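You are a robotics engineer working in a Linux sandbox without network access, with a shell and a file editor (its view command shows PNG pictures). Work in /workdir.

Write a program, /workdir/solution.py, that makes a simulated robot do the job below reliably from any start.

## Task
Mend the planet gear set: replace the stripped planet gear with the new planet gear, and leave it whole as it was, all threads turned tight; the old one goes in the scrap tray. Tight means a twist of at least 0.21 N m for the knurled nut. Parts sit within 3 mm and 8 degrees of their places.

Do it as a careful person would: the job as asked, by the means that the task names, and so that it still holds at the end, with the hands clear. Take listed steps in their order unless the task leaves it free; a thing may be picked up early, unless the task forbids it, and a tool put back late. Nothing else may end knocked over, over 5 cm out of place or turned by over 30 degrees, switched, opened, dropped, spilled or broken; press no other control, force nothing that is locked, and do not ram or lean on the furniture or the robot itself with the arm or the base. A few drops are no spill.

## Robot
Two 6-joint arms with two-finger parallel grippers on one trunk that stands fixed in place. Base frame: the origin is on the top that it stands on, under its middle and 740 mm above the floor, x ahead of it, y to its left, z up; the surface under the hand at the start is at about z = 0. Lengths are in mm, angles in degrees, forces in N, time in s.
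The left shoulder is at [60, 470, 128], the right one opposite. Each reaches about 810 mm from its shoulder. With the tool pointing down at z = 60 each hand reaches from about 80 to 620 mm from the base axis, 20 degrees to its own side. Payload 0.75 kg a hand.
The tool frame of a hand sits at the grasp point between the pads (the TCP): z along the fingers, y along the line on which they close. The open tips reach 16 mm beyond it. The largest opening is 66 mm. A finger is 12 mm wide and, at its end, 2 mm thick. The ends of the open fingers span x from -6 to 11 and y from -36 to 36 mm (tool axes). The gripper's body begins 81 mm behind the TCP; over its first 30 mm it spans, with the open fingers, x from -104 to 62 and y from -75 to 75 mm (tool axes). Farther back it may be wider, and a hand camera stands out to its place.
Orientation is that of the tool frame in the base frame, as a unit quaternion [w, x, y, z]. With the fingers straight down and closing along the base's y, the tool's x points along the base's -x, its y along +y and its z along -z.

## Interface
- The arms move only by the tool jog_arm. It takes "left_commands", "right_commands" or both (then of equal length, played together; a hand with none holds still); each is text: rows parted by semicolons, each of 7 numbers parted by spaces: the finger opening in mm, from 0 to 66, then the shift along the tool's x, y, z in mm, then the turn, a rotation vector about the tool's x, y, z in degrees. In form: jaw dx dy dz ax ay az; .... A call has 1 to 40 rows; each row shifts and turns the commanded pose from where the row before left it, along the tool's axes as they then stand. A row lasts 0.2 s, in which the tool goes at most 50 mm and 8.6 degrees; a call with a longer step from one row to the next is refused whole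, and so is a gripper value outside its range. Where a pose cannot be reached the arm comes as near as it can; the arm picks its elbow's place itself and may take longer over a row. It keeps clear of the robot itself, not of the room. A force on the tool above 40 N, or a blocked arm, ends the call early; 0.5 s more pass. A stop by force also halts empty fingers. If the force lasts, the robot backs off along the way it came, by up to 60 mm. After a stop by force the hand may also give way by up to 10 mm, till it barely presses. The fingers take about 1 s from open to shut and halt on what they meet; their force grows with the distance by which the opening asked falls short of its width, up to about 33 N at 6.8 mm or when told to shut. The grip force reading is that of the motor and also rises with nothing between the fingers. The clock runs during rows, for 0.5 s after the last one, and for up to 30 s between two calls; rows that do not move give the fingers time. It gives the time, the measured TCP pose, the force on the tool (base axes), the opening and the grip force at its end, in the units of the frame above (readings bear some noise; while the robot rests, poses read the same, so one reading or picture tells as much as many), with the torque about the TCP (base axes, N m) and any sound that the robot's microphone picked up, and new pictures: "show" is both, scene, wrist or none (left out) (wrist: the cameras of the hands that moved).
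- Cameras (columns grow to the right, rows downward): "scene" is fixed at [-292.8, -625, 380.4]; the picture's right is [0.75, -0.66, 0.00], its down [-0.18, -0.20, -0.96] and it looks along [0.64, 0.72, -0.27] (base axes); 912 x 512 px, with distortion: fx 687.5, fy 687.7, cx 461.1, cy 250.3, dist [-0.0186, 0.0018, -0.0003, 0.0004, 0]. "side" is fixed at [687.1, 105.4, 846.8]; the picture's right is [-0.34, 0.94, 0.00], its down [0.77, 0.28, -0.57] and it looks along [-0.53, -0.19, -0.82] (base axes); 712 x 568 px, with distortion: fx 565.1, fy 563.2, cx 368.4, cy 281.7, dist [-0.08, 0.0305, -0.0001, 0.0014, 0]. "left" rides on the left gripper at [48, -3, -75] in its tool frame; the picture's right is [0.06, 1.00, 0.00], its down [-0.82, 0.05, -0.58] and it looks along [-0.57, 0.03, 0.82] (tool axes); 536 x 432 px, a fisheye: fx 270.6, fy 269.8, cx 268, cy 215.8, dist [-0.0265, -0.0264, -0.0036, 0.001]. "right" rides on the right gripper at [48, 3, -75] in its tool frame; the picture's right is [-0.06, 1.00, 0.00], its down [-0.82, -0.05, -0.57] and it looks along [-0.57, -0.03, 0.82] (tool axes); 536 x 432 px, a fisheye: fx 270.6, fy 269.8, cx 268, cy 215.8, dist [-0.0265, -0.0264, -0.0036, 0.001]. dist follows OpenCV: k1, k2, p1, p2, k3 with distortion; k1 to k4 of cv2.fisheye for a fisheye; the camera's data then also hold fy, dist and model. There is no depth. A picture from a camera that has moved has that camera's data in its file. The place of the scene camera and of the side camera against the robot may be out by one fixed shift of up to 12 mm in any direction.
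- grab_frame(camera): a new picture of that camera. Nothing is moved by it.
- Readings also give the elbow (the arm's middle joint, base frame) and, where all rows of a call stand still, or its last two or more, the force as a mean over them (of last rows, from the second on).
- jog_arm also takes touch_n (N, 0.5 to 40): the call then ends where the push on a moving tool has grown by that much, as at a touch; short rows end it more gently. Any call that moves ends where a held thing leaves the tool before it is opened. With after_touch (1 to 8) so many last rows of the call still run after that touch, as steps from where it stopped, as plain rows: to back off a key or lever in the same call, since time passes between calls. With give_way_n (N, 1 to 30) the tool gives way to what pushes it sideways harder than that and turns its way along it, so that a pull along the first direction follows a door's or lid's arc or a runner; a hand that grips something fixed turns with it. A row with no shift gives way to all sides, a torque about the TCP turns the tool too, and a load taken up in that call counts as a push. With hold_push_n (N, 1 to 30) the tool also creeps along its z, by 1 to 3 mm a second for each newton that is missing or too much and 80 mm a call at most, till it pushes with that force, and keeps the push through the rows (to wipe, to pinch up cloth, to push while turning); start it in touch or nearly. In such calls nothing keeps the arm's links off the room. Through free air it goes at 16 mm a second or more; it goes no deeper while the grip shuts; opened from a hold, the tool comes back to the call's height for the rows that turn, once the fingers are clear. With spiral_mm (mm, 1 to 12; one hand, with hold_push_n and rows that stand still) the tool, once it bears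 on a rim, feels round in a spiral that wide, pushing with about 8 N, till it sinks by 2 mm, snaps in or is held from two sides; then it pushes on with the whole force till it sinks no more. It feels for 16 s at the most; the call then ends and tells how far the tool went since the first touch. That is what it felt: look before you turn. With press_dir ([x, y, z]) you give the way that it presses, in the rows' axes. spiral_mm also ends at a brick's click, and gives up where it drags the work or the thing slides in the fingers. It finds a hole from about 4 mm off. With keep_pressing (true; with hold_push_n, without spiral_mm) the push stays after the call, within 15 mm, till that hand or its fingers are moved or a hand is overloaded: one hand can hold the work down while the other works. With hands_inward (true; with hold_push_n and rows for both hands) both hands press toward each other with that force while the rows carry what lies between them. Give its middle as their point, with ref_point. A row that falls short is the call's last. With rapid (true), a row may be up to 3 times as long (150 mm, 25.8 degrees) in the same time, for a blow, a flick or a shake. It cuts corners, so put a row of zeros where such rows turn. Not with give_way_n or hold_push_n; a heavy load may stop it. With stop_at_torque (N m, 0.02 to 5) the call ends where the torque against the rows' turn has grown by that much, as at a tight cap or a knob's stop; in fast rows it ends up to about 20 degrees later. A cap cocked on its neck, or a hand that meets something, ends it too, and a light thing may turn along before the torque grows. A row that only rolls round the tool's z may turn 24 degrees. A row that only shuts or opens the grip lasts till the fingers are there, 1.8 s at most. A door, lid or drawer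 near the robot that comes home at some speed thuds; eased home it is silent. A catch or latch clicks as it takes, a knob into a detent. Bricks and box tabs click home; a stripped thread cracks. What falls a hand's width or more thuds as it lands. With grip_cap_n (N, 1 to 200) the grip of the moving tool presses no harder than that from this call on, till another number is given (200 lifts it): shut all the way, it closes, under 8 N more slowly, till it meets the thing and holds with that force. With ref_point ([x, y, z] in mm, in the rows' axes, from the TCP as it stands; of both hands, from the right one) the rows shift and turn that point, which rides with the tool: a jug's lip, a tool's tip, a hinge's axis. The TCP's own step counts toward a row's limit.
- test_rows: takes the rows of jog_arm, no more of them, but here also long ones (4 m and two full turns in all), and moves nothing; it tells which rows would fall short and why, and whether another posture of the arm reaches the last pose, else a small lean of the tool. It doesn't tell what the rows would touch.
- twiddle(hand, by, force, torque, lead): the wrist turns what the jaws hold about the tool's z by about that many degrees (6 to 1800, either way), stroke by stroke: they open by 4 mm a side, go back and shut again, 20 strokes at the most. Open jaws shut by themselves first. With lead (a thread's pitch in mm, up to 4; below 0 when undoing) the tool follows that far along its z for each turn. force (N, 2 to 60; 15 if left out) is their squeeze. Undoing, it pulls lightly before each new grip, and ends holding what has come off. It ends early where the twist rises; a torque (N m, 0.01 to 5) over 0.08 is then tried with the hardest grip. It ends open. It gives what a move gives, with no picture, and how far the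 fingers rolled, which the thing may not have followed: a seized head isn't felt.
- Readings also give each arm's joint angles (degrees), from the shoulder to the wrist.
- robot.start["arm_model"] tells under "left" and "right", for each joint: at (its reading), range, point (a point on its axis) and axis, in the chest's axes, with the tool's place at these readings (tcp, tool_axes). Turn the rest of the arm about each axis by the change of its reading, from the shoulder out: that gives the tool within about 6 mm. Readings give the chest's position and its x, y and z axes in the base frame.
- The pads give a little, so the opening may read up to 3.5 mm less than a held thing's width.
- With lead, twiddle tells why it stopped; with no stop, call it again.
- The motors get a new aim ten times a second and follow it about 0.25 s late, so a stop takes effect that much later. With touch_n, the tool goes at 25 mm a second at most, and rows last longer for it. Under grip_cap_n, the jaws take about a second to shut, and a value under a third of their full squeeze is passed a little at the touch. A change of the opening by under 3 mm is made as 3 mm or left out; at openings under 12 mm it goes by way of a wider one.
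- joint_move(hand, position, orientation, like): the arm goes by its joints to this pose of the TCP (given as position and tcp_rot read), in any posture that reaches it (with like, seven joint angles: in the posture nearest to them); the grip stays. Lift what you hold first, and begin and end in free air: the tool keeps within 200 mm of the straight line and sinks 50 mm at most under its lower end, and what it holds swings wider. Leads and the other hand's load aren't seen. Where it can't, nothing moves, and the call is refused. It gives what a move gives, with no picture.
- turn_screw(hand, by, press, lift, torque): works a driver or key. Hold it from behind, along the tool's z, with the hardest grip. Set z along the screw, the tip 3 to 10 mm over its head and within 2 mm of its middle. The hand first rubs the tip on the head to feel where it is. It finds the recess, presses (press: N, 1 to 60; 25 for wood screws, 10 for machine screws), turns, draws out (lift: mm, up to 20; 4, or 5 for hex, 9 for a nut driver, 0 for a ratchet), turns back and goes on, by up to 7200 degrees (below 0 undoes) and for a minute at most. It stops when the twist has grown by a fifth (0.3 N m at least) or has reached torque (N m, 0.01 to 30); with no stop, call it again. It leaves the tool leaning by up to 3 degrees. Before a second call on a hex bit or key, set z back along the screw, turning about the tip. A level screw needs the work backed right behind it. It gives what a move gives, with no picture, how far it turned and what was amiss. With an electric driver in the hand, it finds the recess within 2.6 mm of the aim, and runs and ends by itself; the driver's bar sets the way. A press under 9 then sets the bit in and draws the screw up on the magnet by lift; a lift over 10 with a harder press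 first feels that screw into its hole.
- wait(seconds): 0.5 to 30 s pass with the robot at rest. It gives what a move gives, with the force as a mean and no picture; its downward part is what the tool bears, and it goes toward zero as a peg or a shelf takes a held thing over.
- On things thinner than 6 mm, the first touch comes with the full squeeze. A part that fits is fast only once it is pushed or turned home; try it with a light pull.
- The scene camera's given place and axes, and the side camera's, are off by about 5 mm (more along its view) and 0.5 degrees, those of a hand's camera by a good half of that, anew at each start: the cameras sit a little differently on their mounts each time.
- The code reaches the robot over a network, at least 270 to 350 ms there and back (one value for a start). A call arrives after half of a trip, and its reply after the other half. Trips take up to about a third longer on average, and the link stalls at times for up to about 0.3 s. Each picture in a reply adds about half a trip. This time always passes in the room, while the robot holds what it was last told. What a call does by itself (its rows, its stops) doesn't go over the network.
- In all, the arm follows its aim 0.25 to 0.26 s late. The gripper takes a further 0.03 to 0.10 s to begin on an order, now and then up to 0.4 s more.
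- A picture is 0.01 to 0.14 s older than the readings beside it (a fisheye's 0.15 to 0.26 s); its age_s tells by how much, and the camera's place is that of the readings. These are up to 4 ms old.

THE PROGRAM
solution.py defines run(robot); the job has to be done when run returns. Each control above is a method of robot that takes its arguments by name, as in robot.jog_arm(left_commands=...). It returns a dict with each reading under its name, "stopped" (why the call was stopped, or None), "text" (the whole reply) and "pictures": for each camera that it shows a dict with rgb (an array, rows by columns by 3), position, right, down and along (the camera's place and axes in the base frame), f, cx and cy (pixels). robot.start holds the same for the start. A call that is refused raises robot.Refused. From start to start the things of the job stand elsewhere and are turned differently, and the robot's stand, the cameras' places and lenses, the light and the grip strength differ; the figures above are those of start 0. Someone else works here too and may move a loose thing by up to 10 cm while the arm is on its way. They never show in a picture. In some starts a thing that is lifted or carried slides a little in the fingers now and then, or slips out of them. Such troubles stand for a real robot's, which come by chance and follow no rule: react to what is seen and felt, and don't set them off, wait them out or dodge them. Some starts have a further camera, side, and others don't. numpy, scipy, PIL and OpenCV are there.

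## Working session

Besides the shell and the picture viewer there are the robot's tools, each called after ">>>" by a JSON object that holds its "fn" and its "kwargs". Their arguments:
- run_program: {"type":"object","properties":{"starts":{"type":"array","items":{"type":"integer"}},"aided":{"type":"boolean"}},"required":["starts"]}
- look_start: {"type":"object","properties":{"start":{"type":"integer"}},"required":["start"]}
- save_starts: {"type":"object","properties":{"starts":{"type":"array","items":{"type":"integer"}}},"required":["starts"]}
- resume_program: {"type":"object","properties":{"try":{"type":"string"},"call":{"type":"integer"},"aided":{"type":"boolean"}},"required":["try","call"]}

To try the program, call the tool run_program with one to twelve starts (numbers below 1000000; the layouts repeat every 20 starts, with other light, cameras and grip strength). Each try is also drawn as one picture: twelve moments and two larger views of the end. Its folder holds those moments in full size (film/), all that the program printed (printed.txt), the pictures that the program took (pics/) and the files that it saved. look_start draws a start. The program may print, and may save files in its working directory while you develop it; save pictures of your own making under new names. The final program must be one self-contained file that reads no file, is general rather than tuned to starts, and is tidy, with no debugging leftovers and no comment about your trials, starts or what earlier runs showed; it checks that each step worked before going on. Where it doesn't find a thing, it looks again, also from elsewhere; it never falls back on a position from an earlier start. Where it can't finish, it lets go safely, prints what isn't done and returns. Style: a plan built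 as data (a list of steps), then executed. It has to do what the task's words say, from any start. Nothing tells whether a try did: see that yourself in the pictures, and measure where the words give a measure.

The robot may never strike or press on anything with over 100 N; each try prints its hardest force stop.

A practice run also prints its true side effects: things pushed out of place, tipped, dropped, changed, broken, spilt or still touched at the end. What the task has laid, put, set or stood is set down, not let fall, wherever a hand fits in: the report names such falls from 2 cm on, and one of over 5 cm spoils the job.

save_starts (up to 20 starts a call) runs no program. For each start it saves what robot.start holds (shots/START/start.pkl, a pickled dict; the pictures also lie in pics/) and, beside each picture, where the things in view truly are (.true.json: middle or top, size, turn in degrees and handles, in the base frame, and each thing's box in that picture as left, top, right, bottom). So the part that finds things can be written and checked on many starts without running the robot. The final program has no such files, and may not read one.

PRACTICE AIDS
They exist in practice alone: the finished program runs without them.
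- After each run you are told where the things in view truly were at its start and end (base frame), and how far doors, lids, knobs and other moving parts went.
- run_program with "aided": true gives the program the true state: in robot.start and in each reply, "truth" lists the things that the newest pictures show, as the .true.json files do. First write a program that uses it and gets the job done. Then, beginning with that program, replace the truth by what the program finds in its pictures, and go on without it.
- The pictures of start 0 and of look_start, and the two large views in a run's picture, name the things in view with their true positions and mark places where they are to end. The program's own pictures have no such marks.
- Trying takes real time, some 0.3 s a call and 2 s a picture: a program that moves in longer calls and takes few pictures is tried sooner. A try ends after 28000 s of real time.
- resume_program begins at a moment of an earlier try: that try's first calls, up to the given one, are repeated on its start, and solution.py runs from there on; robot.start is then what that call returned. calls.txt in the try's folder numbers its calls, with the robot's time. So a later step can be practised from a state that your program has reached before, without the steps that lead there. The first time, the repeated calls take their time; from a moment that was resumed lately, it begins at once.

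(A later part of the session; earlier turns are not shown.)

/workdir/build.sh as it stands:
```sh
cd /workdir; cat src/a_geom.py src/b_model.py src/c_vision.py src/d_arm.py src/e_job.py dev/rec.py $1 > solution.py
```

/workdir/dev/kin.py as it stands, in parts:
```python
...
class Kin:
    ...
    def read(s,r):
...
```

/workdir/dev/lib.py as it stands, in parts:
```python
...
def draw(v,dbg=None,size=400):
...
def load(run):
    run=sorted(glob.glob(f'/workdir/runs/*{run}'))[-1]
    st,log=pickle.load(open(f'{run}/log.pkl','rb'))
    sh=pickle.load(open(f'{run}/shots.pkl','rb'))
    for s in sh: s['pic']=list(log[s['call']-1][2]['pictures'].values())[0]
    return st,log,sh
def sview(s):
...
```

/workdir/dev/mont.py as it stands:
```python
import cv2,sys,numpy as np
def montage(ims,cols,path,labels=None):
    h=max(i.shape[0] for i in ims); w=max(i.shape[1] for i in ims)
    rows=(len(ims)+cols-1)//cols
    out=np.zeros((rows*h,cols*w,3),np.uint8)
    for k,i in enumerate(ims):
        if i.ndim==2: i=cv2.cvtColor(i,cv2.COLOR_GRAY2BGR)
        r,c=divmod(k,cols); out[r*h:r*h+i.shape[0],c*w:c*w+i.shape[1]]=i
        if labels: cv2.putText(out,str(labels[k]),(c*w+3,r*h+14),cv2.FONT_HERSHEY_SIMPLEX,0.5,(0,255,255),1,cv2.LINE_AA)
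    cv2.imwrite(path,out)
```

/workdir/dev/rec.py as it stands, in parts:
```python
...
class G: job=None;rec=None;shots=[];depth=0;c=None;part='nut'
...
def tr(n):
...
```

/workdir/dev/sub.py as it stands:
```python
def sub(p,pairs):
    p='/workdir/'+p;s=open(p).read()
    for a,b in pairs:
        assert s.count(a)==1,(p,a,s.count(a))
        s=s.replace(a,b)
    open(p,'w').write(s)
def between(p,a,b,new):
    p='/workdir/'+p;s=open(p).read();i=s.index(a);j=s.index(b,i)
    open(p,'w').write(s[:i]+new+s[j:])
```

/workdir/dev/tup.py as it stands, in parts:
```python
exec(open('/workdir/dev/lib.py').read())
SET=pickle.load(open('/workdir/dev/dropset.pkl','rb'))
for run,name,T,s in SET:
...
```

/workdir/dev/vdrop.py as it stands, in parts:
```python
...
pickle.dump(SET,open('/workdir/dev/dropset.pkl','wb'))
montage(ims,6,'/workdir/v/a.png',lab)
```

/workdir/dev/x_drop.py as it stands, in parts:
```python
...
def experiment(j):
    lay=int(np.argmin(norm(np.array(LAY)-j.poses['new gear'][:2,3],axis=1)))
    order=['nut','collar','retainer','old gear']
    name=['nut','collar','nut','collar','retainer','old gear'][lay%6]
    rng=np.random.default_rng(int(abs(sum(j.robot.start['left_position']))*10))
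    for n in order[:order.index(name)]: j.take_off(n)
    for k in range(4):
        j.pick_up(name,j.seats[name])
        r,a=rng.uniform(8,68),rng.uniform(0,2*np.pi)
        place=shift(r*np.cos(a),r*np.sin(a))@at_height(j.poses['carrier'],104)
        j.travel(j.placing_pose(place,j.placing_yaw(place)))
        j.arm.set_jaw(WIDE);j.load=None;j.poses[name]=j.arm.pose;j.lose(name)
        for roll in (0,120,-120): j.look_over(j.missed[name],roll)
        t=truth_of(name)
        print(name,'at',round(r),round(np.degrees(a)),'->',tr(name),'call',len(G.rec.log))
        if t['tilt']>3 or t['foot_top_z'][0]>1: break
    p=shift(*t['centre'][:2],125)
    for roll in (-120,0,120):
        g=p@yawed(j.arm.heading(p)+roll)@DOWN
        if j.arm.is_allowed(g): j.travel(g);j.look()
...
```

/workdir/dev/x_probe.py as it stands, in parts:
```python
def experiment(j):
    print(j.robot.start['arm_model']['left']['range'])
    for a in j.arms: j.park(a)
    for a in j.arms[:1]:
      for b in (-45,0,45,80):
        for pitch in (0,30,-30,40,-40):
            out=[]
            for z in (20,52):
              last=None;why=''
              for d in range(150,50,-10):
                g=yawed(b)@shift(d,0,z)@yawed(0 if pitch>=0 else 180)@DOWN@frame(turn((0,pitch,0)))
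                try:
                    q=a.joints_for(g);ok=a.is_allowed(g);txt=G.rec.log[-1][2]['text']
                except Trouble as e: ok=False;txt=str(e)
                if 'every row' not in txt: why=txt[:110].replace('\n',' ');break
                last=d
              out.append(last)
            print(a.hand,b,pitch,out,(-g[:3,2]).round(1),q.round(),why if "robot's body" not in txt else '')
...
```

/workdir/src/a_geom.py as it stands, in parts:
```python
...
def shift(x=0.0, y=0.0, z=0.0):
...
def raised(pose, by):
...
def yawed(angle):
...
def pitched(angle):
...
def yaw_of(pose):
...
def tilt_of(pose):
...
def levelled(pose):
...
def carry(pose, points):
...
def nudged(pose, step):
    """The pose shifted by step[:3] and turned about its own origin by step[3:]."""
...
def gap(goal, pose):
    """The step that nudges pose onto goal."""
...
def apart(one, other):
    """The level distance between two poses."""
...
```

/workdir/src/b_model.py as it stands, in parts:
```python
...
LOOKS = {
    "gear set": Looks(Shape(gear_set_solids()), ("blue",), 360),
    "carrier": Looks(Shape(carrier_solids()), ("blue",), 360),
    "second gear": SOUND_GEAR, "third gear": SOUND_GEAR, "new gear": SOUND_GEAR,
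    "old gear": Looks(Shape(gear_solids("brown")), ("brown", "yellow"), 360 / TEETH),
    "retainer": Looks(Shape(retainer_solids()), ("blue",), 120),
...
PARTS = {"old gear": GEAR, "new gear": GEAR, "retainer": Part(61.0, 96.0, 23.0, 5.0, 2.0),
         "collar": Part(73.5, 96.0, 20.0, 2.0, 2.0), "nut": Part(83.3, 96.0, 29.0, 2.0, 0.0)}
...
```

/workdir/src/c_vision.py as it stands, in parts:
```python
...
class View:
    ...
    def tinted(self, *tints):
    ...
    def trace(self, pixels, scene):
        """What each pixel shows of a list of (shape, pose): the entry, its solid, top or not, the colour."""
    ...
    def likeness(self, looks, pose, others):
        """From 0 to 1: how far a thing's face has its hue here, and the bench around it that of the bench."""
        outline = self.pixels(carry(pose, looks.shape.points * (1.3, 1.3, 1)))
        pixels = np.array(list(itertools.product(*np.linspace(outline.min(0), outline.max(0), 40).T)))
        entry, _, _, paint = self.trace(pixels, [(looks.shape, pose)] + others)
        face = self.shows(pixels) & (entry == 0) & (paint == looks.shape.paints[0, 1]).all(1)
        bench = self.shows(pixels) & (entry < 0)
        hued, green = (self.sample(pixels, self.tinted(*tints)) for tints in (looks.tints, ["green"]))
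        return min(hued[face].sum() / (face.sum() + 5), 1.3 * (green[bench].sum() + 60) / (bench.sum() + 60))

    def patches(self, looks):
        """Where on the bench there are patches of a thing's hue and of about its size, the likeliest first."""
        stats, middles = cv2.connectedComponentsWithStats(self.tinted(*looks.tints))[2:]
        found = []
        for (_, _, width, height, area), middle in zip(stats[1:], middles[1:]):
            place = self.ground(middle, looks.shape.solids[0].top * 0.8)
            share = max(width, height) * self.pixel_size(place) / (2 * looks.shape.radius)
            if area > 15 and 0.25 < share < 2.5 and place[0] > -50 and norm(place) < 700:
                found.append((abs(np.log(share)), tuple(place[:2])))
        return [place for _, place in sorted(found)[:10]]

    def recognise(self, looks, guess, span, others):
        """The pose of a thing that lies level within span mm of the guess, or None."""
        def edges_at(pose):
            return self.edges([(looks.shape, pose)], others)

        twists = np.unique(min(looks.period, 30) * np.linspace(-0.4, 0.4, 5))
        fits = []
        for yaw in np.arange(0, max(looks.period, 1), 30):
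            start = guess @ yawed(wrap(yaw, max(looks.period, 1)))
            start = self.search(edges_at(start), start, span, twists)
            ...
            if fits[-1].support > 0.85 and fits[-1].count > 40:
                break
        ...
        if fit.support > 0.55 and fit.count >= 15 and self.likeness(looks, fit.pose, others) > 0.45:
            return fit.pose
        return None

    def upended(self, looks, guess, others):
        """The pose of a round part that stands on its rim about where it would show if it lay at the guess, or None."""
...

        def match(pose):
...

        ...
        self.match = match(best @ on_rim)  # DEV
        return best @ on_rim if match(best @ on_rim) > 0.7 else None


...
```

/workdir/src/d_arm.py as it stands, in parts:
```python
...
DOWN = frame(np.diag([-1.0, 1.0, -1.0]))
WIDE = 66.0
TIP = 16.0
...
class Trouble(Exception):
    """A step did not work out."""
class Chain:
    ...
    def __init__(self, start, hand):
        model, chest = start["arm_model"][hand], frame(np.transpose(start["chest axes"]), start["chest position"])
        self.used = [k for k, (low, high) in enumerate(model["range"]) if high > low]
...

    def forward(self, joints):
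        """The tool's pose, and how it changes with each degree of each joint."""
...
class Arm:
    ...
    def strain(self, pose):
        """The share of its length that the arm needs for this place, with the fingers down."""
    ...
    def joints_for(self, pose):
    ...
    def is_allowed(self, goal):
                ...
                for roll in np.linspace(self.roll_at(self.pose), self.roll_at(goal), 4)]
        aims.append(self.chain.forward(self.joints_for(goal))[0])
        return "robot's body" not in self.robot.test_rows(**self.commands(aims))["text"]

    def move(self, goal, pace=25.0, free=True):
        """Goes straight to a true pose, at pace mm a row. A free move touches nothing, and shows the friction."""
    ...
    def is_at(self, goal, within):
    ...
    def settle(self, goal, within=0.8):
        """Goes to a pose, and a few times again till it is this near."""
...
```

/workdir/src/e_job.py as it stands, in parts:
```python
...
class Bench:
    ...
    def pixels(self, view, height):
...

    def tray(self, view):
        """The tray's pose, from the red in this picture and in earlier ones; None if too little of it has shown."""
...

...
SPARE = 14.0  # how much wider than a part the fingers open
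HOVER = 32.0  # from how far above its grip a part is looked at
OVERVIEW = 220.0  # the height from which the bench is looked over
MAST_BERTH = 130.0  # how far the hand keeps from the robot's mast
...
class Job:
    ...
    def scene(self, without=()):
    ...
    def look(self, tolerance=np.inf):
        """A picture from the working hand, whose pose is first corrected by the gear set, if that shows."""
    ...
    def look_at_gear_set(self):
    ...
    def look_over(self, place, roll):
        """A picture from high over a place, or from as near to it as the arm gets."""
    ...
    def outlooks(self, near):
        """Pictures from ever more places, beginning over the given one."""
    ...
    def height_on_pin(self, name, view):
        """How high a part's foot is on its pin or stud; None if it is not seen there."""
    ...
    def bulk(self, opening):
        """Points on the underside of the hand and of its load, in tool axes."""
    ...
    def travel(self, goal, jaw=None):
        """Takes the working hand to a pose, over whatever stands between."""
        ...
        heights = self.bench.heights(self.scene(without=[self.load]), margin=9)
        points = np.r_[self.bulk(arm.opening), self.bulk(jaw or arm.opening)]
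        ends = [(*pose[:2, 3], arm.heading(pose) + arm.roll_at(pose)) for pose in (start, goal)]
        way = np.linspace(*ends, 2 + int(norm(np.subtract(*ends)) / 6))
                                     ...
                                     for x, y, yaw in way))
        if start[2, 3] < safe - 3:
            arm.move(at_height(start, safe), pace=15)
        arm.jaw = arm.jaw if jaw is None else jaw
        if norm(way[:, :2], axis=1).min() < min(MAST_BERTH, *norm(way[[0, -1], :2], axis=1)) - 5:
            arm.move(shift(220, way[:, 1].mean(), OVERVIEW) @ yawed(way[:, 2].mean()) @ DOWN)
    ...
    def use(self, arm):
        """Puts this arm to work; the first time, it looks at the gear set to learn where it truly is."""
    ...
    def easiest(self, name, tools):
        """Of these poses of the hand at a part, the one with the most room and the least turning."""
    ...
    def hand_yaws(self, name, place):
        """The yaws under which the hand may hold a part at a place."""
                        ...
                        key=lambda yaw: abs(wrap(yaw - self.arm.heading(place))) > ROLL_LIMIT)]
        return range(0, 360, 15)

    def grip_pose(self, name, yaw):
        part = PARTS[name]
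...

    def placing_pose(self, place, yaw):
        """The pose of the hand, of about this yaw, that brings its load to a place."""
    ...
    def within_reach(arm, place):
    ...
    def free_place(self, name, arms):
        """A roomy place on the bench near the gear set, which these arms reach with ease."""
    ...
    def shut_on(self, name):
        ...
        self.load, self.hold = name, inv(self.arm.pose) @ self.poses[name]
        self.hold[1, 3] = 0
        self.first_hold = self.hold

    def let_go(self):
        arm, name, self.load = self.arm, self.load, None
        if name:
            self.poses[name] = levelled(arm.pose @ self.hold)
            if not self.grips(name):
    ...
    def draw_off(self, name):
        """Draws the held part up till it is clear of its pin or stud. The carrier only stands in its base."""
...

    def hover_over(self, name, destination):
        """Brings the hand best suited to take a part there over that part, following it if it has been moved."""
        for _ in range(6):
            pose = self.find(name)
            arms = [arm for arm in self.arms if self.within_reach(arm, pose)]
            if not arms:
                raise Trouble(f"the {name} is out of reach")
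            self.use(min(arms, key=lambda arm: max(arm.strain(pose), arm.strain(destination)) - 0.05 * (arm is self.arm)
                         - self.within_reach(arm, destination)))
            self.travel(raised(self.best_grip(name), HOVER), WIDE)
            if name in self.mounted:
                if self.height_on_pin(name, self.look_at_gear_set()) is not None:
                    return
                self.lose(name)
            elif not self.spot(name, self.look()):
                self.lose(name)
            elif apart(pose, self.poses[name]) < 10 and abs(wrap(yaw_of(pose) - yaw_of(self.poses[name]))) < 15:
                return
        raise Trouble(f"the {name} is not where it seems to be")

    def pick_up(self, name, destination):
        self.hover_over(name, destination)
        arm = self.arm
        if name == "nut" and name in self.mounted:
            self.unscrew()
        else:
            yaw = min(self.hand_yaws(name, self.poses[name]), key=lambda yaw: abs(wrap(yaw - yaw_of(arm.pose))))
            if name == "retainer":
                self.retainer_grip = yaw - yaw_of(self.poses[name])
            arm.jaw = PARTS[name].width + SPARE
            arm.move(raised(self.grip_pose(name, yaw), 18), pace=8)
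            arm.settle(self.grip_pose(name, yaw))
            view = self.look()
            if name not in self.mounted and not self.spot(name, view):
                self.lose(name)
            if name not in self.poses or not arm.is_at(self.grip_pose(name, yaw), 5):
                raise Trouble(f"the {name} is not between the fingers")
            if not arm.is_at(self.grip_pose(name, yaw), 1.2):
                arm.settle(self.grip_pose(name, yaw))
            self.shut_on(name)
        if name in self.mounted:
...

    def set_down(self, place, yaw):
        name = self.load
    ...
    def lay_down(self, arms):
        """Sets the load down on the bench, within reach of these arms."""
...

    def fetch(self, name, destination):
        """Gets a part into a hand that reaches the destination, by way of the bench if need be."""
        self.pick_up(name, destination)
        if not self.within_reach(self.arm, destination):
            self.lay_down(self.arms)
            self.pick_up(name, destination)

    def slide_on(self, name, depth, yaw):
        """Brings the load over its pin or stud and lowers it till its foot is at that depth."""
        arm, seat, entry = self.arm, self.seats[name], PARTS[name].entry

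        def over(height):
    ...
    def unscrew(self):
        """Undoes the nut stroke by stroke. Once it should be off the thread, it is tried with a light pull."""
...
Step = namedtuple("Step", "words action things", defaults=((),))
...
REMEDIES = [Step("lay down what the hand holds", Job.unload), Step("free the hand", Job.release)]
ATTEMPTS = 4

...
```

```bash
cd /workdir && sed -n '/def spot/,/def height_on_pin/p' src/e_job.py && cat > dev/t1.py <<'E'
exec(open('/workdir/dev/lib.py').read())
SET=pickle.load(open('/workdir/dev/dropset.pkl','rb'))
ims=[]
for run,name,T,s in SET:
    if run[9:] not in('14','16'): continue
    v=sview(s);L=LOOKS[name];others=[(LOOKS[n].shape,p) for n,p in s['poses'].items() if n!=name]
    for x,y in v.patches(L):
        for p in (v.recognise(L,shift(x,y),10+.6*L.shape.radius,others),v.upended(L,shift(x,y),others) if name=='nut' else None):
            if p is not None:
                print(name,p[:3,3],tilt_of(p));px=v.pixels(carry(p,L.shape.points));ims.append(draw(v,[(px,0,0,np.ones(len(px),bool))],160))
montage(ims,8,'/workdir/v/a.png',['']*len(ims))
E
python dev/t1.py
```

```text
    def spot(self, name, view):
        """Looks for a thing in a picture, first where it should be, and notes its pose."""
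        looks, others = LOOKS[name], self.scene(without=[name])
        guesses = [(self.poses[name], 10)] if name in self.poses else []
        as_before = yawed(yaw_of(self.poses.get(name, self.missed.get(name, np.eye(4)))))
        guesses += [(shift(x, y) @ as_before, 10 + 0.6 * looks.shape.radius) for x, y in view.patches(looks)]
        for pose in [self.bench.tray(view)] if name == "tray" else (view.recognise(looks, *g, others) for g in guesses):
            if pose is not None:
                self.poses[name] = levelled(pose)
                return True
        return False

    def lose(self, name):
        self.mounted.discard(name)
        self.missed[name] = self.poses.pop(name)

    def find(self, name):
        if name in self.poses:
            return self.poses[name]
        over_pin = name in self.missed and name in PARTS and apart(self.missed[name], self.seats[name]) < 15
        for view in self.outlooks(self.missed.get(name)):
            if over_pin and self.height_on_pin(name, view) or self.spot(name, view):
                return self.poses[name]
        raise Trouble(f"the {name} is nowhere to be seen")

    def height_on_pin(self, name, view):
nut [56.71 39.6  14.75] 89.99999999999999
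nut [101.46 322.09  14.75] 89.99999999999999
nut [ 85.46 311.81  14.75] 89.99999999999999
nut [ 85.05 311.52  14.75] 89.99999999999999
nut [264.09 -24.54  -0.15] 0.06323715660330115
nut [45.44 41.4  14.75] 89.99999999999999
retainer [195.85  62.14  -0.01] 0.009314863937841873
retainer [209.52  53.35   0.02] 0.01814086588454022
```

View /workdir/v/a.png

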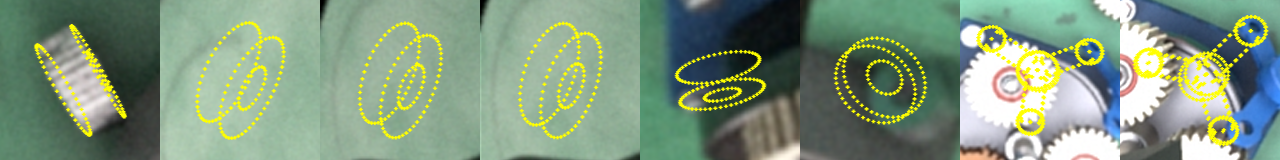

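```bash
cd /workdir && python - <<'E'
exec(open('dev/sub.py').read())
sub('src/c_vision.py',[
('''        entry, _, _, paint = self.trace(pixels, [(looks.shape, pose)] + others)
''','''        entry, _, _, paint = self.trace(pixels, [(looks.shape, pose)] + others)
        if (entry == 0).sum() < 0.5 * (self.trace(pixels, [(looks.shape, pose)])[0] == 0).sum():
            return 0.0
'''),
('''    def patches(self, looks):
        """Where on the bench there are patches of a thing's hue and of about its size, the likeliest first."""
        stats, middles = cv2.connectedComponentsWithStats(self.tinted(*looks.tints))[2:]
''','''    def patches(self, looks, others):
        """Where on the bench there are patches of a thing's hue and of about its size, the likeliest first."""
        hued = self.tinted(*looks.tints)
        hued[hued > 0] = self.trace(np.argwhere(hued)[:, ::-1], others)[0] < 0
        stats, middles = cv2.connectedComponentsWithStats(hued)[2:]
'''),
('''            return fit.pose
        return None
''','''            return levelled(fit.pose)
        return None
'''),
('match(best @ on_rim) > 0.7 else','match(best @ on_rim) > 0.78 else'),
])
sub('src/d_arm.py',[('''"robot's body" not in''','''"fall short" not in'''),
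('''        aims.append(self.chain.forward(self.joints_for(goal))[0])
''','''        aims.append(nudged(goal, gap(self.read, self.pose)))
''')])
between('src/e_job.py','    def spot(self, name, view):','    def height_on_pin','''    def sightings(self, name, view):
        """The poses in which a picture seems to show a thing, or None for each try; first where it should be."""
        looks, others = LOOKS[name], self.scene(without=[name])
        if name == "tray":
            yield self.bench.tray(view)
            return
        last = self.poses.get(name, self.missed.get(name, np.eye(4)))
        if name in self.missed and name != "retainer":
            yield from (view.upended(looks, shift(x, y), others) for x, y in view.patches(looks, others))
        if name in self.poses and tilt_of(last) < 45:
            yield view.recognise(looks, last, 10, others)
        for x, y in view.patches(looks, others):
            yield view.recognise(looks, shift(x, y) @ yawed(yaw_of(last)), 10 + 0.6 * looks.shape.radius, others)
        if name in self.missed and name == "retainer":
            yield view.recognise(looks, self.seats[name], 60, others)

    def spot(self, name, view, refuted=()):
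        """Looks for a thing in a picture, except at the refuted places, and notes its pose."""
        for pose in self.sightings(name, view):
            if pose is not None and all(apart(pose, place) > 20 for place in refuted):
                self.poses[name] = pose
                self.bench.clear(pose, min(LOOKS[name].shape.radius + 10, 60))
                return True
        return False

    def lose(self, name):
        self.mounted.discard(name)
        self.missed[name] = self.poses.pop(name)

    def find(self, name, refuted=()):
        if name in self.poses:
            return self.poses[name]
        over_pin = name in self.missed and name in PARTS and apart(self.missed[name], self.seats[name]) < 15
        for view in self.outlooks(self.missed.get(name)):
            if over_pin and self.height_on_pin(name, view) or self.spot(name, view, refuted):
                return self.poses[name]
        raise Trouble(f"the {name} is nowhere to be seen")

''')
between('src/e_job.py','    def grip_pose(self','    def placing_pose','''    def grip_pose(self, name, yaw, lean=0):
        part, pose, half = PARTS[name], self.poses[name], LOOKS[name].shape.height / 2
        tips = carry(pose, (0, 0, half)) + (0, 0, part.tips - half - tilt_of(pose) / 25 + abs(lean) / 10)
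        return shift(*tips) @ yawed(yaw) @ pitched(lean) @ shift(part.offset, 0, TIP) @ DOWN

    def grip_poses(self, name):
        """The poses in which the hand may take a part; a leaning one gets nearer to the mast."""
        return [self.grip_pose(name, yaw, lean) for lean in ((0,) if name in self.mounted else (0, 18, -18))
                for yaw in self.hand_yaws(name, self.poses[name])]

    def nearest_grip(self, name):
        return min(self.grip_poses(name), key=lambda tool: norm(gap(tool, self.arm.pose)[3:]))

''')
between('src/e_job.py','    def hover_over(self','    def set_down','''    def hover_over(self, name, destination):
        """Brings the hand best suited to take a part there over that part, following it if it has been moved."""
        refuted = []
        for _ in range(7):
            pose = self.find(name, refuted[1:])
            arms = [arm for arm in self.arms if self.within_reach(arm, pose)]
            if arms:
                self.use(min(arms, key=lambda arm: max(arm.strain(pose), arm.strain(destination))
                             - 0.05 * (arm is self.arm) - self.within_reach(arm, destination)))
                self.travel(raised(self.easiest(name, self.grip_poses(name)), HOVER), WIDE)
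            if not arms or not (self.height_on_pin(name, self.look_at_gear_set()) if name in self.mounted
                                else self.spot(name, self.look(), refuted[1:])):
                self.lose(name)
                refuted.append(pose)
            elif norm(gap(raised(self.nearest_grip(name), HOVER), self.arm.pose)) < 13:
                return
        raise Trouble(f"the {name} is not where it seems to be")

    def grasp(self, name):
        """Lowers the hand round the part below it, and shuts it once it has seen the part between the fingers."""
        arm = self.arm
        arm.jaw = PARTS[name].width + SPARE
        arm.move(raised(self.nearest_grip(name), 18), pace=8)
        arm.settle(self.nearest_grip(name))
        view = self.look()
        if name not in self.mounted and not self.spot(name, view):
            self.lose(name)
        if name not in self.poses or not arm.is_at(self.nearest_grip(name), 5):
            raise Trouble(f"the {name} is not between the fingers")
        if not arm.is_at(self.nearest_grip(name), 1.2):
            arm.settle(self.nearest_grip(name))
        if name == "retainer":
            self.retainer_grip = yaw_of(self.nearest_grip(name)) - yaw_of(self.poses[name])
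        self.shut_on(name)

    def pick_up(self, name, destination):
        self.hover_over(name, destination)
        if name == "nut" and name in self.mounted:
            self.unscrew()
        else:
            self.grasp(name)
        if name in self.mounted:
            self.draw_off(name)
        else:
            self.arm.move(raised(self.arm.pose, 10), pace=5, free=False)

''')
between('src/e_job.py','    def fetch(self','    def slide_on','''    def fetch(self, name, destination):
        """Gets a part squarely into a hand that reaches the destination, by way of the bench if need be."""
        for _ in range(4):
            self.pick_up(name, destination)
            reaches = self.within_reach(self.arm, destination)
            if reaches and tilt_of(self.hold) < 10:
                return
            self.lay_down([self.arm] if reaches else self.arms)
        raise Trouble(f"the {name} cannot be gripped squarely")

''')
sub('src/e_job.py',[
('''    def tray(self, view):''','''    def clear(self, pose, radius):
        self.bare |= norm(self.cells - pose[:2, 3], axis=2) < radius

    def tray(self, view):'''),
('''        return range(0, 360, 15)
''','''        return range(0, 360, 15) if tilt_of(place) < 45 else [yaw_of(place), yaw_of(place) + 180]
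'''),
('''        self.hold[1, 3] = 0
''','''        self.hold[1, 3] = 0
        if tilt_of(self.poses[name]) > 45:
            # A part on its rim gets a make-believe foot, such that it is set down aslant and tips onto its face.
            shape, slant = LOOKS[name].shape, 33 if self.arm.pose[2, 0] > 0.1 else -33
            middle = carry(self.hold, (0, 0, shape.height / 2))
            self.hold = shift(*middle) @ pitched(slant) @ shift(z=shape.radius + 1) @ DOWN
'''),
('''        points = np.r_[self.bulk(arm.opening), self.bulk(jaw or arm.opening)]
''','''        points = np.concatenate([carry(inv(levelled(pose) @ DOWN) @ pose, self.bulk(opening))
                                 for pose, opening in ((start, arm.opening), (goal, jaw or arm.opening))])
'''),
('''        if start[2, 3] < safe - 3:
''','''        off_mast = norm(way[:, :2], axis=1)
        if off_mast.min() < MAST_BERTH and len(way) > 5:
            safe = OVERVIEW
        if start[2, 3] < safe - 3:
'''),
('''        if norm(way[:, :2], axis=1).min() < min(MAST_BERTH, *norm(way[[0, -1], :2], axis=1)) - 5:''',
 '''        if off_mast.min() < min(MAST_BERTH, off_mast[0], off_mast[-1]) - 5:'''),
('''        self.find(name)
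        if name in self.mounted:
            self.pick_up(name, self.free_place(name, []))''','''        if self.find(name)[2, 3] > 6:
            self.pick_up(name, self.free_place(name, []))'''),
('ATTEMPTS = 4','ATTEMPTS = 5'),
])
E
sed -i 's/v.patches(L)/v.patches(L,others)/' dev/tup.py; python dev/tup.py | awk '{print $1,$2,$3,$5,$6,$7,$8,$9,$10,$11}' | grep -v "\[\]" | cut -c1-70 | grep "^1[46] \|^1 "; grep -n "patches" dev/*.py | grep -v "others" | cut -c1-100
```

```text
1 collar t px0.56 ['FLAT[-23. -0.]']    
14 nut t px0.71 ['no d4 m0.74']   
14 nut t px1.31 ['no d287 m0.73']   
14 nut t px1.28 ['no d259 m0.64', 'UP[ 30.6 271.1]
14 nut t px1.28 ['no d260 m0.63', 'UP[ 30.4 271.1]
14 nut t px1.27 ['no d257 m0.59', 'UP[-9.5 8.1] y42
dev/t1.py:7:    for x,y in v.patches(L):
```

```bash
cd /workdir && cat > dev/mkresume.py <<'E'
# builds dev/x_resume.py holding the job states of earlier runs, keyed by the arms' readings at that call
exec(open('/workdir/dev/lib.py').read())
import base64,zlib
S=[]
for arg in sys.argv[1:]:
    run,call,name=arg.split(':');call=int(call);name=name.replace('_',' ')
    st,log,sh=load(run)
    s=[x for x in sh if x['call']<=call][-1]
    r=[l[2] for l in log[:call] if 'left_position' in l[2]][-1]
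    n=sum(l[0]!='test_rows' for l in log[:call])
    print(run,call,'without test_rows',n,open(f'/workdir/runs/{run}/calls.txt').read().split('\n')[call-1][:60],log[call-1][0],r['time_s'])
    poses={k:v for k,v in s['poses'].items() if k!=name}
    S.append(dict(key=r['left_position']+r['right_position'],poses=poses,seats=s['seats'],mounted=s['mounted']-{name},missed={name:s['tool']},hand=s['hand'],name=name,
       start={k:st[k] for k in ('arm_model','chest axes','chest position')},cams=list(st['pictures'])))
open('/workdir/dev/x_resume.py','w').write('''
import base64,zlib
STATES=pickle.loads(zlib.decompress(base64.b64decode(%r)))
_run2=run
def run(robot):
    r=robot.wait(seconds=0.5)
    G.S=S=min(STATES,key=lambda s:norm(np.subtract(s['key'],r['left_position']+r['right_position'])))
    robot.start={**r,**S['start'],'pictures':{k:None for k in S['cams']},'truth':robot.grab_frame(camera=S['hand'])['truth']}
    _run2(robot)
def restore(j):
    S=G.S;j.poses,j.seats,j.mounted,j.missed=S['poses'],S['seats'],S['mounted'],S['missed'];G.part=S['name']
    j.use([a for a in j.arms if a.hand==S['hand']][0])
    for roll in (135,45,-45,-135): j.look_over(j.poses['carrier'],roll)
def again(j):
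    n=G.S['name']
    j.fetch(n,j.seats[n]);j.lay_down([j.arm]);print(n,tr(n))
PLAN=[Step('restore',restore),Step('again',again),PLAN[-1]]
ATTEMPTS=2
'''%base64.b64encode(zlib.compress(pickle.dumps(S))))
E
python dev/mkresume.py 014_start7:173:collar 014_start3:117:collar 014_start14:91:nut 014_start5:208:old_gear 013_start49:148:retainer; sed -n '/^14[5-9] /p' runs/013_start49/trace.txt | cut -c1-100; sh build.sh dev/x_resume.py
```

```text
014_start7 173 without test_rows 165 173 379.8 s grab_frame grab_frame 379.4
014_start3 117 without test_rows 113 117 262.1 s grab_frame grab_frame 261.8
014_start14 91 without test_rows 89 91 215.8 s grab_frame grab_frame 215.4
014_start5 208 without test_rows 198 208 475.5 s grab_frame grab_frame 475.1
013_start49 148 without test_rows 143 148 299.3 s jog_arm jog_arm 299.3
145   ## jog_arm ['stopped in row 6 (right hand): the held thing left the tool; the commanded pose i
145   TROUBLE pick_up stopped in row 6 (right hand): the held thing left the tool; the commanded pos
145  TROUBLE take_off stopped in row 6 (right hand): the held thing left the tool; the commanded pos
145 > unload t=294
145 > release t=294
147  jaw 34 r[ 0.9 1. 119.6] y59 t0.3 o33.9 g0 F[1. 8. 1.] q-0.01 T[ 8. 3. 67.] y-66 t0 f61
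148  move r[ 0.4 0.5 153. ] y59 t0.4 o33.9 g0 F[-1. -3. -5.] q0.04 miss [-0.5 -0.5 1.4] 
148 > take_off retainer t=299
149  move r[ -0.2 -1.5 198.9] y79 t0.1 o66.0 g0 F[ -2. -16. -7.] q-0.01 miss [ 0.3 -0. -1.1] 
```

```bash
cd /workdir && cat build.sh && wc -l src/*.py && cat src/a_geom.py src/b_model.py
```

```text
cd /workdir; cat src/a_geom.py src/b_model.py src/c_vision.py src/d_arm.py src/e_job.py dev/rec.py $1 > solution.py
  107 src/a_geom.py
  185 src/b_model.py
  273 src/c_vision.py
  240 src/d_arm.py
  670 src/e_job.py
 1475 total
"""Mends a planet gear set: strips it down, swaps the stripped gear for the new one and builds it up again.

The parts are found and followed by laying simple solid models on the pictures. The gear set on its
bolted-down base also serves as the landmark against which the arms' readings are corrected.
Lengths are in mm and angles in degrees; a pose is a 4 x 4 matrix in the base frame.
"""
import itertools
from collections import namedtuple
from functools import cached_property

import cv2
import numpy as np
from numpy.linalg import inv, norm
from scipy.ndimage import binary_opening, distance_transform_edt, gaussian_filter1d, maximum_filter
from scipy.spatial.transform import Rotation

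# ---------------------------------------------------------------- geometry


def frame(rotation=np.eye(3), position=(0, 0, 0)):
    pose = np.eye(4)
    pose[:3, :3], pose[:3, 3] = rotation, position
    return pose


def shift(x=0.0, y=0.0, z=0.0):
    return frame(position=(x, y, z))


def raised(pose, by):
    return shift(z=by) @ pose


def at_height(pose, height):
    return raised(pose, height - pose[2, 3])


def turn(vector):
    return Rotation.from_rotvec(np.array(vector, float), degrees=True).as_matrix()


def turn_of(rotation):
    return Rotation.from_matrix(rotation[:3, :3]).as_rotvec(degrees=True)


def yawed(angle):
    return frame(turn((0, 0, angle)))


def pitched(angle):
    return frame(turn((0, angle, 0)))


def yaw_of(pose):
    return np.degrees(np.arctan2(-pose[0, 1], pose[1, 1]))


def tilt_of(pose):
    return np.degrees(np.arccos(min(1.0, abs(pose[2, 2]))))


def levelled(pose):
    return shift(*pose[:3, 3]) @ yawed(yaw_of(pose))


def bearing(vector):
    return np.degrees(np.arctan2(vector[1], vector[0]))


def wrap(angle, period=360.0):
    return (angle + period / 2) % period - period / 2


def carry(pose, points):
    return np.asarray(points, float) @ pose[:3, :3].T + pose[:3, 3]


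def nudged(pose, step):
    """The pose shifted by step[:3] and turned about its own origin by step[3:]."""
    return frame(turn(step[3:]) @ pose[:3, :3], pose[:3, 3] + step[:3])


def gap(goal, pose):
    """The step that nudges pose onto goal."""
    return np.r_[goal[:3, 3] - pose[:3, 3], turn_of(goal[:3, :3] @ pose[:3, :3].T)]


def spread(doubts, pose=np.eye(4)):
    """The covariance of a step that is in doubt by so much along and about the axes of a pose."""
    axes = np.kron(np.eye(2), pose[:3, :3])
    return axes * np.square(doubts) @ axes.T


def apart(one, other):
    """The level distance between two poses."""
    return norm(one[:2, 3] - other[:2, 3])


def unit(vectors):
    return vectors / (norm(vectors, axis=-1, keepdims=True) + 1e-9)


def round_about(angles):
    """Level unit vectors at these angles (radians)."""
    return np.stack([np.cos(angles), np.sin(angles)], -1)


# ---------------------------------------------------------------- the parts

# Rough colours: only the direction of the change from one surface to the next is used.
PAINT = {
    "bench": (100, 155, 120), "plate": (40, 62, 92), "steel": (205, 205, 205), "race": (87, 87, 87),
    "carrier": (105, 102, 102), "black": (20, 20, 22), "flank": (30, 48, 40), "seal": (170, 50, 40),
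    "cream": (230, 220, 198), "cream teeth": (100, 115, 90), "brown": (145, 85, 40), "brown teeth": (50, 60, 40),
    "blue": (55, 100, 175), "navy": (30, 55, 100), "gold": (190, 145, 40), "brass": (130, 95, 15),
    "nut": (135, 132, 135), "knurl": (100, 140, 115), "bore": (70, 100, 85), "red": (170, 50, 40),
}
# Hues that the pixels are sorted into, as the logarithms of red and of blue over green.
TINTS = {"green": (-0.45, -0.23), "pale": (0.03, -0.06), "blue": (-0.48, 0.38), "yellow": (0.22, -0.8),
         "brown": (0.42, -0.47), "red": (0.75, -0.15)}

# An upright cylinder (size: its radius) or block (size: half its length and width, and its turn).
Solid = namedtuple("Solid", "x y size foot top face wall toothed", defaults=(None, False))
PIN_CIRCLE = 34.0
PIN_ANGLES = (0, 120, 240)
PINS = PIN_CIRCLE * round_about(np.radians(PIN_ANGLES))
TEETH = 28
TOOTH_RADII = (22.5, 21.0, 19.3)  # at the tip, halfway up and at the root
TRAY_RIM = (64.5, 79.5, 35.0)  # half its width, half its length, its height


def mark(x, y, radius, height, paint, layer=1):
    """A patch on a top face; higher layers cover lower ones."""
    return Solid(x, y, radius, height, height + 0.01 * layer, paint)


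def placed(solids, x, y, z):
    return [s._replace(x=s.x + x, y=s.y + y, foot=s.foot + z, top=s.top + z) for s in solids]


def carrier_solids():
    solids = [Solid(0, 0, (55.8, 55.8, 0), 0, 8.1, "plate", "plate"), Solid(0, 0, 40, 8.1, 32, "black", "black"),
              Solid(0, 0, 49, 32, 44.4, "carrier", "flank"),
              mark(0, 0, 47, 44.4, "black"), mark(0, 0, 45.4, 44.4, "carrier", 2),
              Solid(0, 0, 8.5, 44.4, 61, None), Solid(0, 0, 6, 61, 94, None)]
    for x, y in itertools.product((-46, 46), repeat=2):
        solids += [Solid(x, y, 6.4, 8.1, 9.3, "steel", "plate"), Solid(x, y, 4.6, 9.3, 13, None)]
    for x, y in PINS:
        solids += [Solid(x, y, 8.1, 44.4, 46, "gold", "carrier"),
                   Solid(x, y, 4, 46, 59.5, None), Solid(x, y, 2.5, 59.5, 66.5, None)]
    return solids


def gear_solids(paint, toothed=True):
    return [Solid(0, 0, TOOTH_RADII[0 if toothed else 1], 0, 14, paint, paint + " teeth", toothed),
            mark(0, 0, 10.86, 14, "race"), mark(0, 0, 9.29, 14, "seal", 2), mark(0, 0, 6.93, 14, "race", 3)]


def retainer_solids():
    solids = [Solid(0, 0, 12, 0, 12, "blue", "navy"), mark(0, 0, 6.5, 12, None)]
    for (x, y), angle in zip(PINS, PIN_ANGLES):
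        solids += [Solid(x / 2, y / 2, (PIN_CIRCLE / 2, 6.05, angle), 0, 3, "blue", "navy"),
                   Solid(x, y, 7.85, 0, 3, "blue", "navy"), mark(x, y, 3.2, 3, None)]
    return solids


def collar_solids():
    return [Solid(0, 0, 10.5, 0.7, 9.5, "brass", "brass"), mark(0, 0, 6.5, 9.5, None)]


def nut_solids():
    return [Solid(0, 0, 14.75, 0, 11, "nut", "knurl"), mark(0, 0, 6.25, 11, "bore")]


def gear_set_solids():
    gears = [solid for x, y in PINS for solid in placed(gear_solids("cream", False), x, y, 46)]
    stack = placed(retainer_solids(), 0, 0, 61) + placed(collar_solids(), 0, 0, 73) + placed(nut_solids(), 0, 0, 84)
    return carrier_solids() + gears + stack


def tray_solids():
    solids = [Solid(0, 0, (52, 67, 0), 0, 4, "red", "red")]
    for side, (reach, half, foot, top) in itertools.product((-1, 1), ((54, 1, 4, 32), (64.5, 4.5, 32, 35))):
        solids += [Solid(side * (reach - half), 0, (half, reach + 12, 0), foot, top, "red", "red"),
                   Solid(0, side * (reach + 15 - half), (reach - 3, half, 0), foot, top, "red", "red")]
    return solids


class Shape:
    """Solids that move as one, with points along their rims. A paint of None hides but is not looked for."""

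    def __init__(self, solids):
        self.solids = solids
        self.height = max(s.top for s in solids)
        self.toothed = solids[0].toothed
        self.paints = np.array([[PAINT.get(p, (np.nan,) * 3) for p in (s.wall, s.face)] for s in solids])
        rims = [(np.c_[xy, np.full(len(xy), z)], np.c_[out, np.zeros(len(xy))],
                 np.full(len(xy), index), np.full(len(xy), upper))
                for index, solid in enumerate(solids) if solid.face
                for xy, out in [self.outline(solid)]
                for z, upper in ((solid.top, 1), (solid.foot, 0)) if upper or (solid.wall and not solid.toothed)]
        self.points, self.outward, self.owner, self.upper = map(np.concatenate, zip(*rims))
        self.radius = norm(self.points[:, :2], axis=1).max()

    @staticmethod
    def outline(solid):
        """Points round a solid, seen from above, and the outward direction at each."""
        middle = np.array([solid.x, solid.y])
        if solid.toothed:
            tip, half, root = TOOTH_RADII
            radius, lean = np.tile([(tip, half, root, half), (0, 1.2, 0, -1.2)], TEETH)
            angles = np.linspace(0, 2 * np.pi, 4 * TEETH, endpoint=False)
            return radius[:, None] * round_about(angles), round_about(angles + lean)
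        if np.isscalar(solid.size):
            out = round_about(np.linspace(0, 2 * np.pi, 12 * int(1.4 + solid.size / 5.3), endpoint=False))
            return middle + solid.size * out, out
        half, axes = solid.size[:2], turn((0, 0, solid.size[2]))[:2, :2].T
        sides = [(middle + sign * half[k] * axes[k] + along * half[1 - k] * axes[1 - k], sign * axes[k])
                 for k in (0, 1) for sign in (-1, 1) for along in np.linspace(-0.9, 0.9, int(half[1 - k] / 1.83))]
        return tuple(map(np.array, zip(*sides)))

    def hit(self, eye, rays):
        """For each ray: how far off it meets this shape, which solid, and whether on its top."""
        def slab(low, high, start, way):
            a, b = (low - start) / (way + 1e-12), (high - start) / (way + 1e-12)
            return np.minimum(a, b), np.maximum(a, b)

        flat = rays[:, :2]
        square = (flat ** 2).sum(1) + 1e-18
        ranges, tops = [], []
        for solid in self.solids:
            start = eye[:2] - (solid.x, solid.y)
            if np.isscalar(solid.size):
                middle = -(flat @ start) / square
                chord = middle ** 2 - (start @ start - solid.size ** 2) / square
                half = np.sign(chord) * np.sqrt(abs(chord))
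                enter, leave = middle - half, middle + half
            else:
                axes = turn((0, 0, solid.size[2]))[:2, :2].T
                (a, b), (c, d) = (slab(-h, h, start @ axis, flat @ axis) for h, axis in zip(solid.size, axes))
                enter, leave = np.maximum(a, c), np.minimum(b, d)
            above, below = slab(solid.foot, solid.top, eye[2], rays[:, 2])
            first = np.maximum(enter, above)
            ranges.append(np.where((first < np.minimum(leave, below)) & (first > 0), first, np.inf))
            tops.append(above > enter)
            if solid.toothed:
                x, y = (start + flat * above[:, None]).T
                phase = abs(wrap(np.arctan2(y, x) * TEETH / (2 * np.pi), 1))
                tops[-1] &= np.hypot(x, y) < np.interp(phase, (0.12, 0.25, 0.33), TOOTH_RADII)
        which, each = np.argmin(ranges, 0), np.arange(len(rays))
        return np.array(ranges)[which, each], which, np.array(tops)[which, each].astype(int)


# How a thing looks: its shape, the hues of its main face, and the turn after which it looks the same again.
Looks = namedtuple("Looks", "shape tints period")
SOUND_GEAR = Looks(Shape(gear_solids("cream")), ("pale",), 360 / TEETH)
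LOOKS = {
    "gear set": Looks(Shape(gear_set_solids()), ("blue",), 360),
    "carrier": Looks(Shape(carrier_solids()), ("blue",), 360),
    "second gear": SOUND_GEAR, "third gear": SOUND_GEAR, "new gear": SOUND_GEAR,
    "old gear": Looks(Shape(gear_solids("brown")), ("brown", "yellow"), 360 / TEETH),
    "retainer": Looks(Shape(retainer_solids()), ("blue",), 120),
    "collar": Looks(Shape(collar_solids()), ("yellow", "brown"), 0),
    "nut": Looks(Shape(nut_solids()), ("pale",), 0),
    "tray": Looks(Shape(tray_solids()), ("red",), 180),
}

# How a part is handled: the height of its seat, the top of the pin or stud that it slides on, its width in
# the fingers, how far over its foot the fingertips hold it, and how far along the tool's x its axis then lies.
Part = namedtuple("Part", "seat entry width tips offset")
GEAR = Part(46.0, 67.0, 43.0, 3.0, 2.0)
PARTS = {"old gear": GEAR, "new gear": GEAR, "retainer": Part(61.0, 96.0, 23.0, 5.0, 2.0),
         "collar": Part(73.5, 96.0, 20.0, 2.0, 2.0), "nut": Part(83.3, 96.0, 29.0, 2.0, 0.0)}
THREAD_PITCH = 1.5
THREAD_START = 92.3  # the height of the nut's foot where its thread takes hold

# A finger's outline as the hand's camera sees it (tool axes, y from the pad outward).
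FINGER = np.array([(17.2, 21.7, -30), (7.9, 2.15, 16), (7.9, 0, 16), (-1.9, 0, 16), (-18.6, 4.6, -30)])
FINGER_ROOT = np.array([(-32, 8, -66), (0, 60, -66), (28, 60, -40), (22, 22, -36)])
# Cuts through a finger: z, from x, to x, thickness.
FINGER_CUTS = ((16, -3, 9, 2), (6, -6, 11, 7), (-10, -12, 14, 14), (-30, -19, 18, 22), (-50, -28, 26, 42))


def hand_points(opening):
    """Points on the underside of the hand, in tool axes."""
    fingers = [(x, side * (opening / 2 + y), z) for z, back, front, thick in FINGER_CUTS for side in (1, -1)
               for x in np.linspace(back, front, 4) for y in np.linspace(0, thick, 3)]
    camera = itertools.product((30, 50, 70), (-20, 0, 20), (-60,))
    body = itertools.product(np.linspace(-104, 62, 9), np.linspace(-75, 75, 9), (-81,))
    return np.array([*fingers, *camera, *body], float)
```

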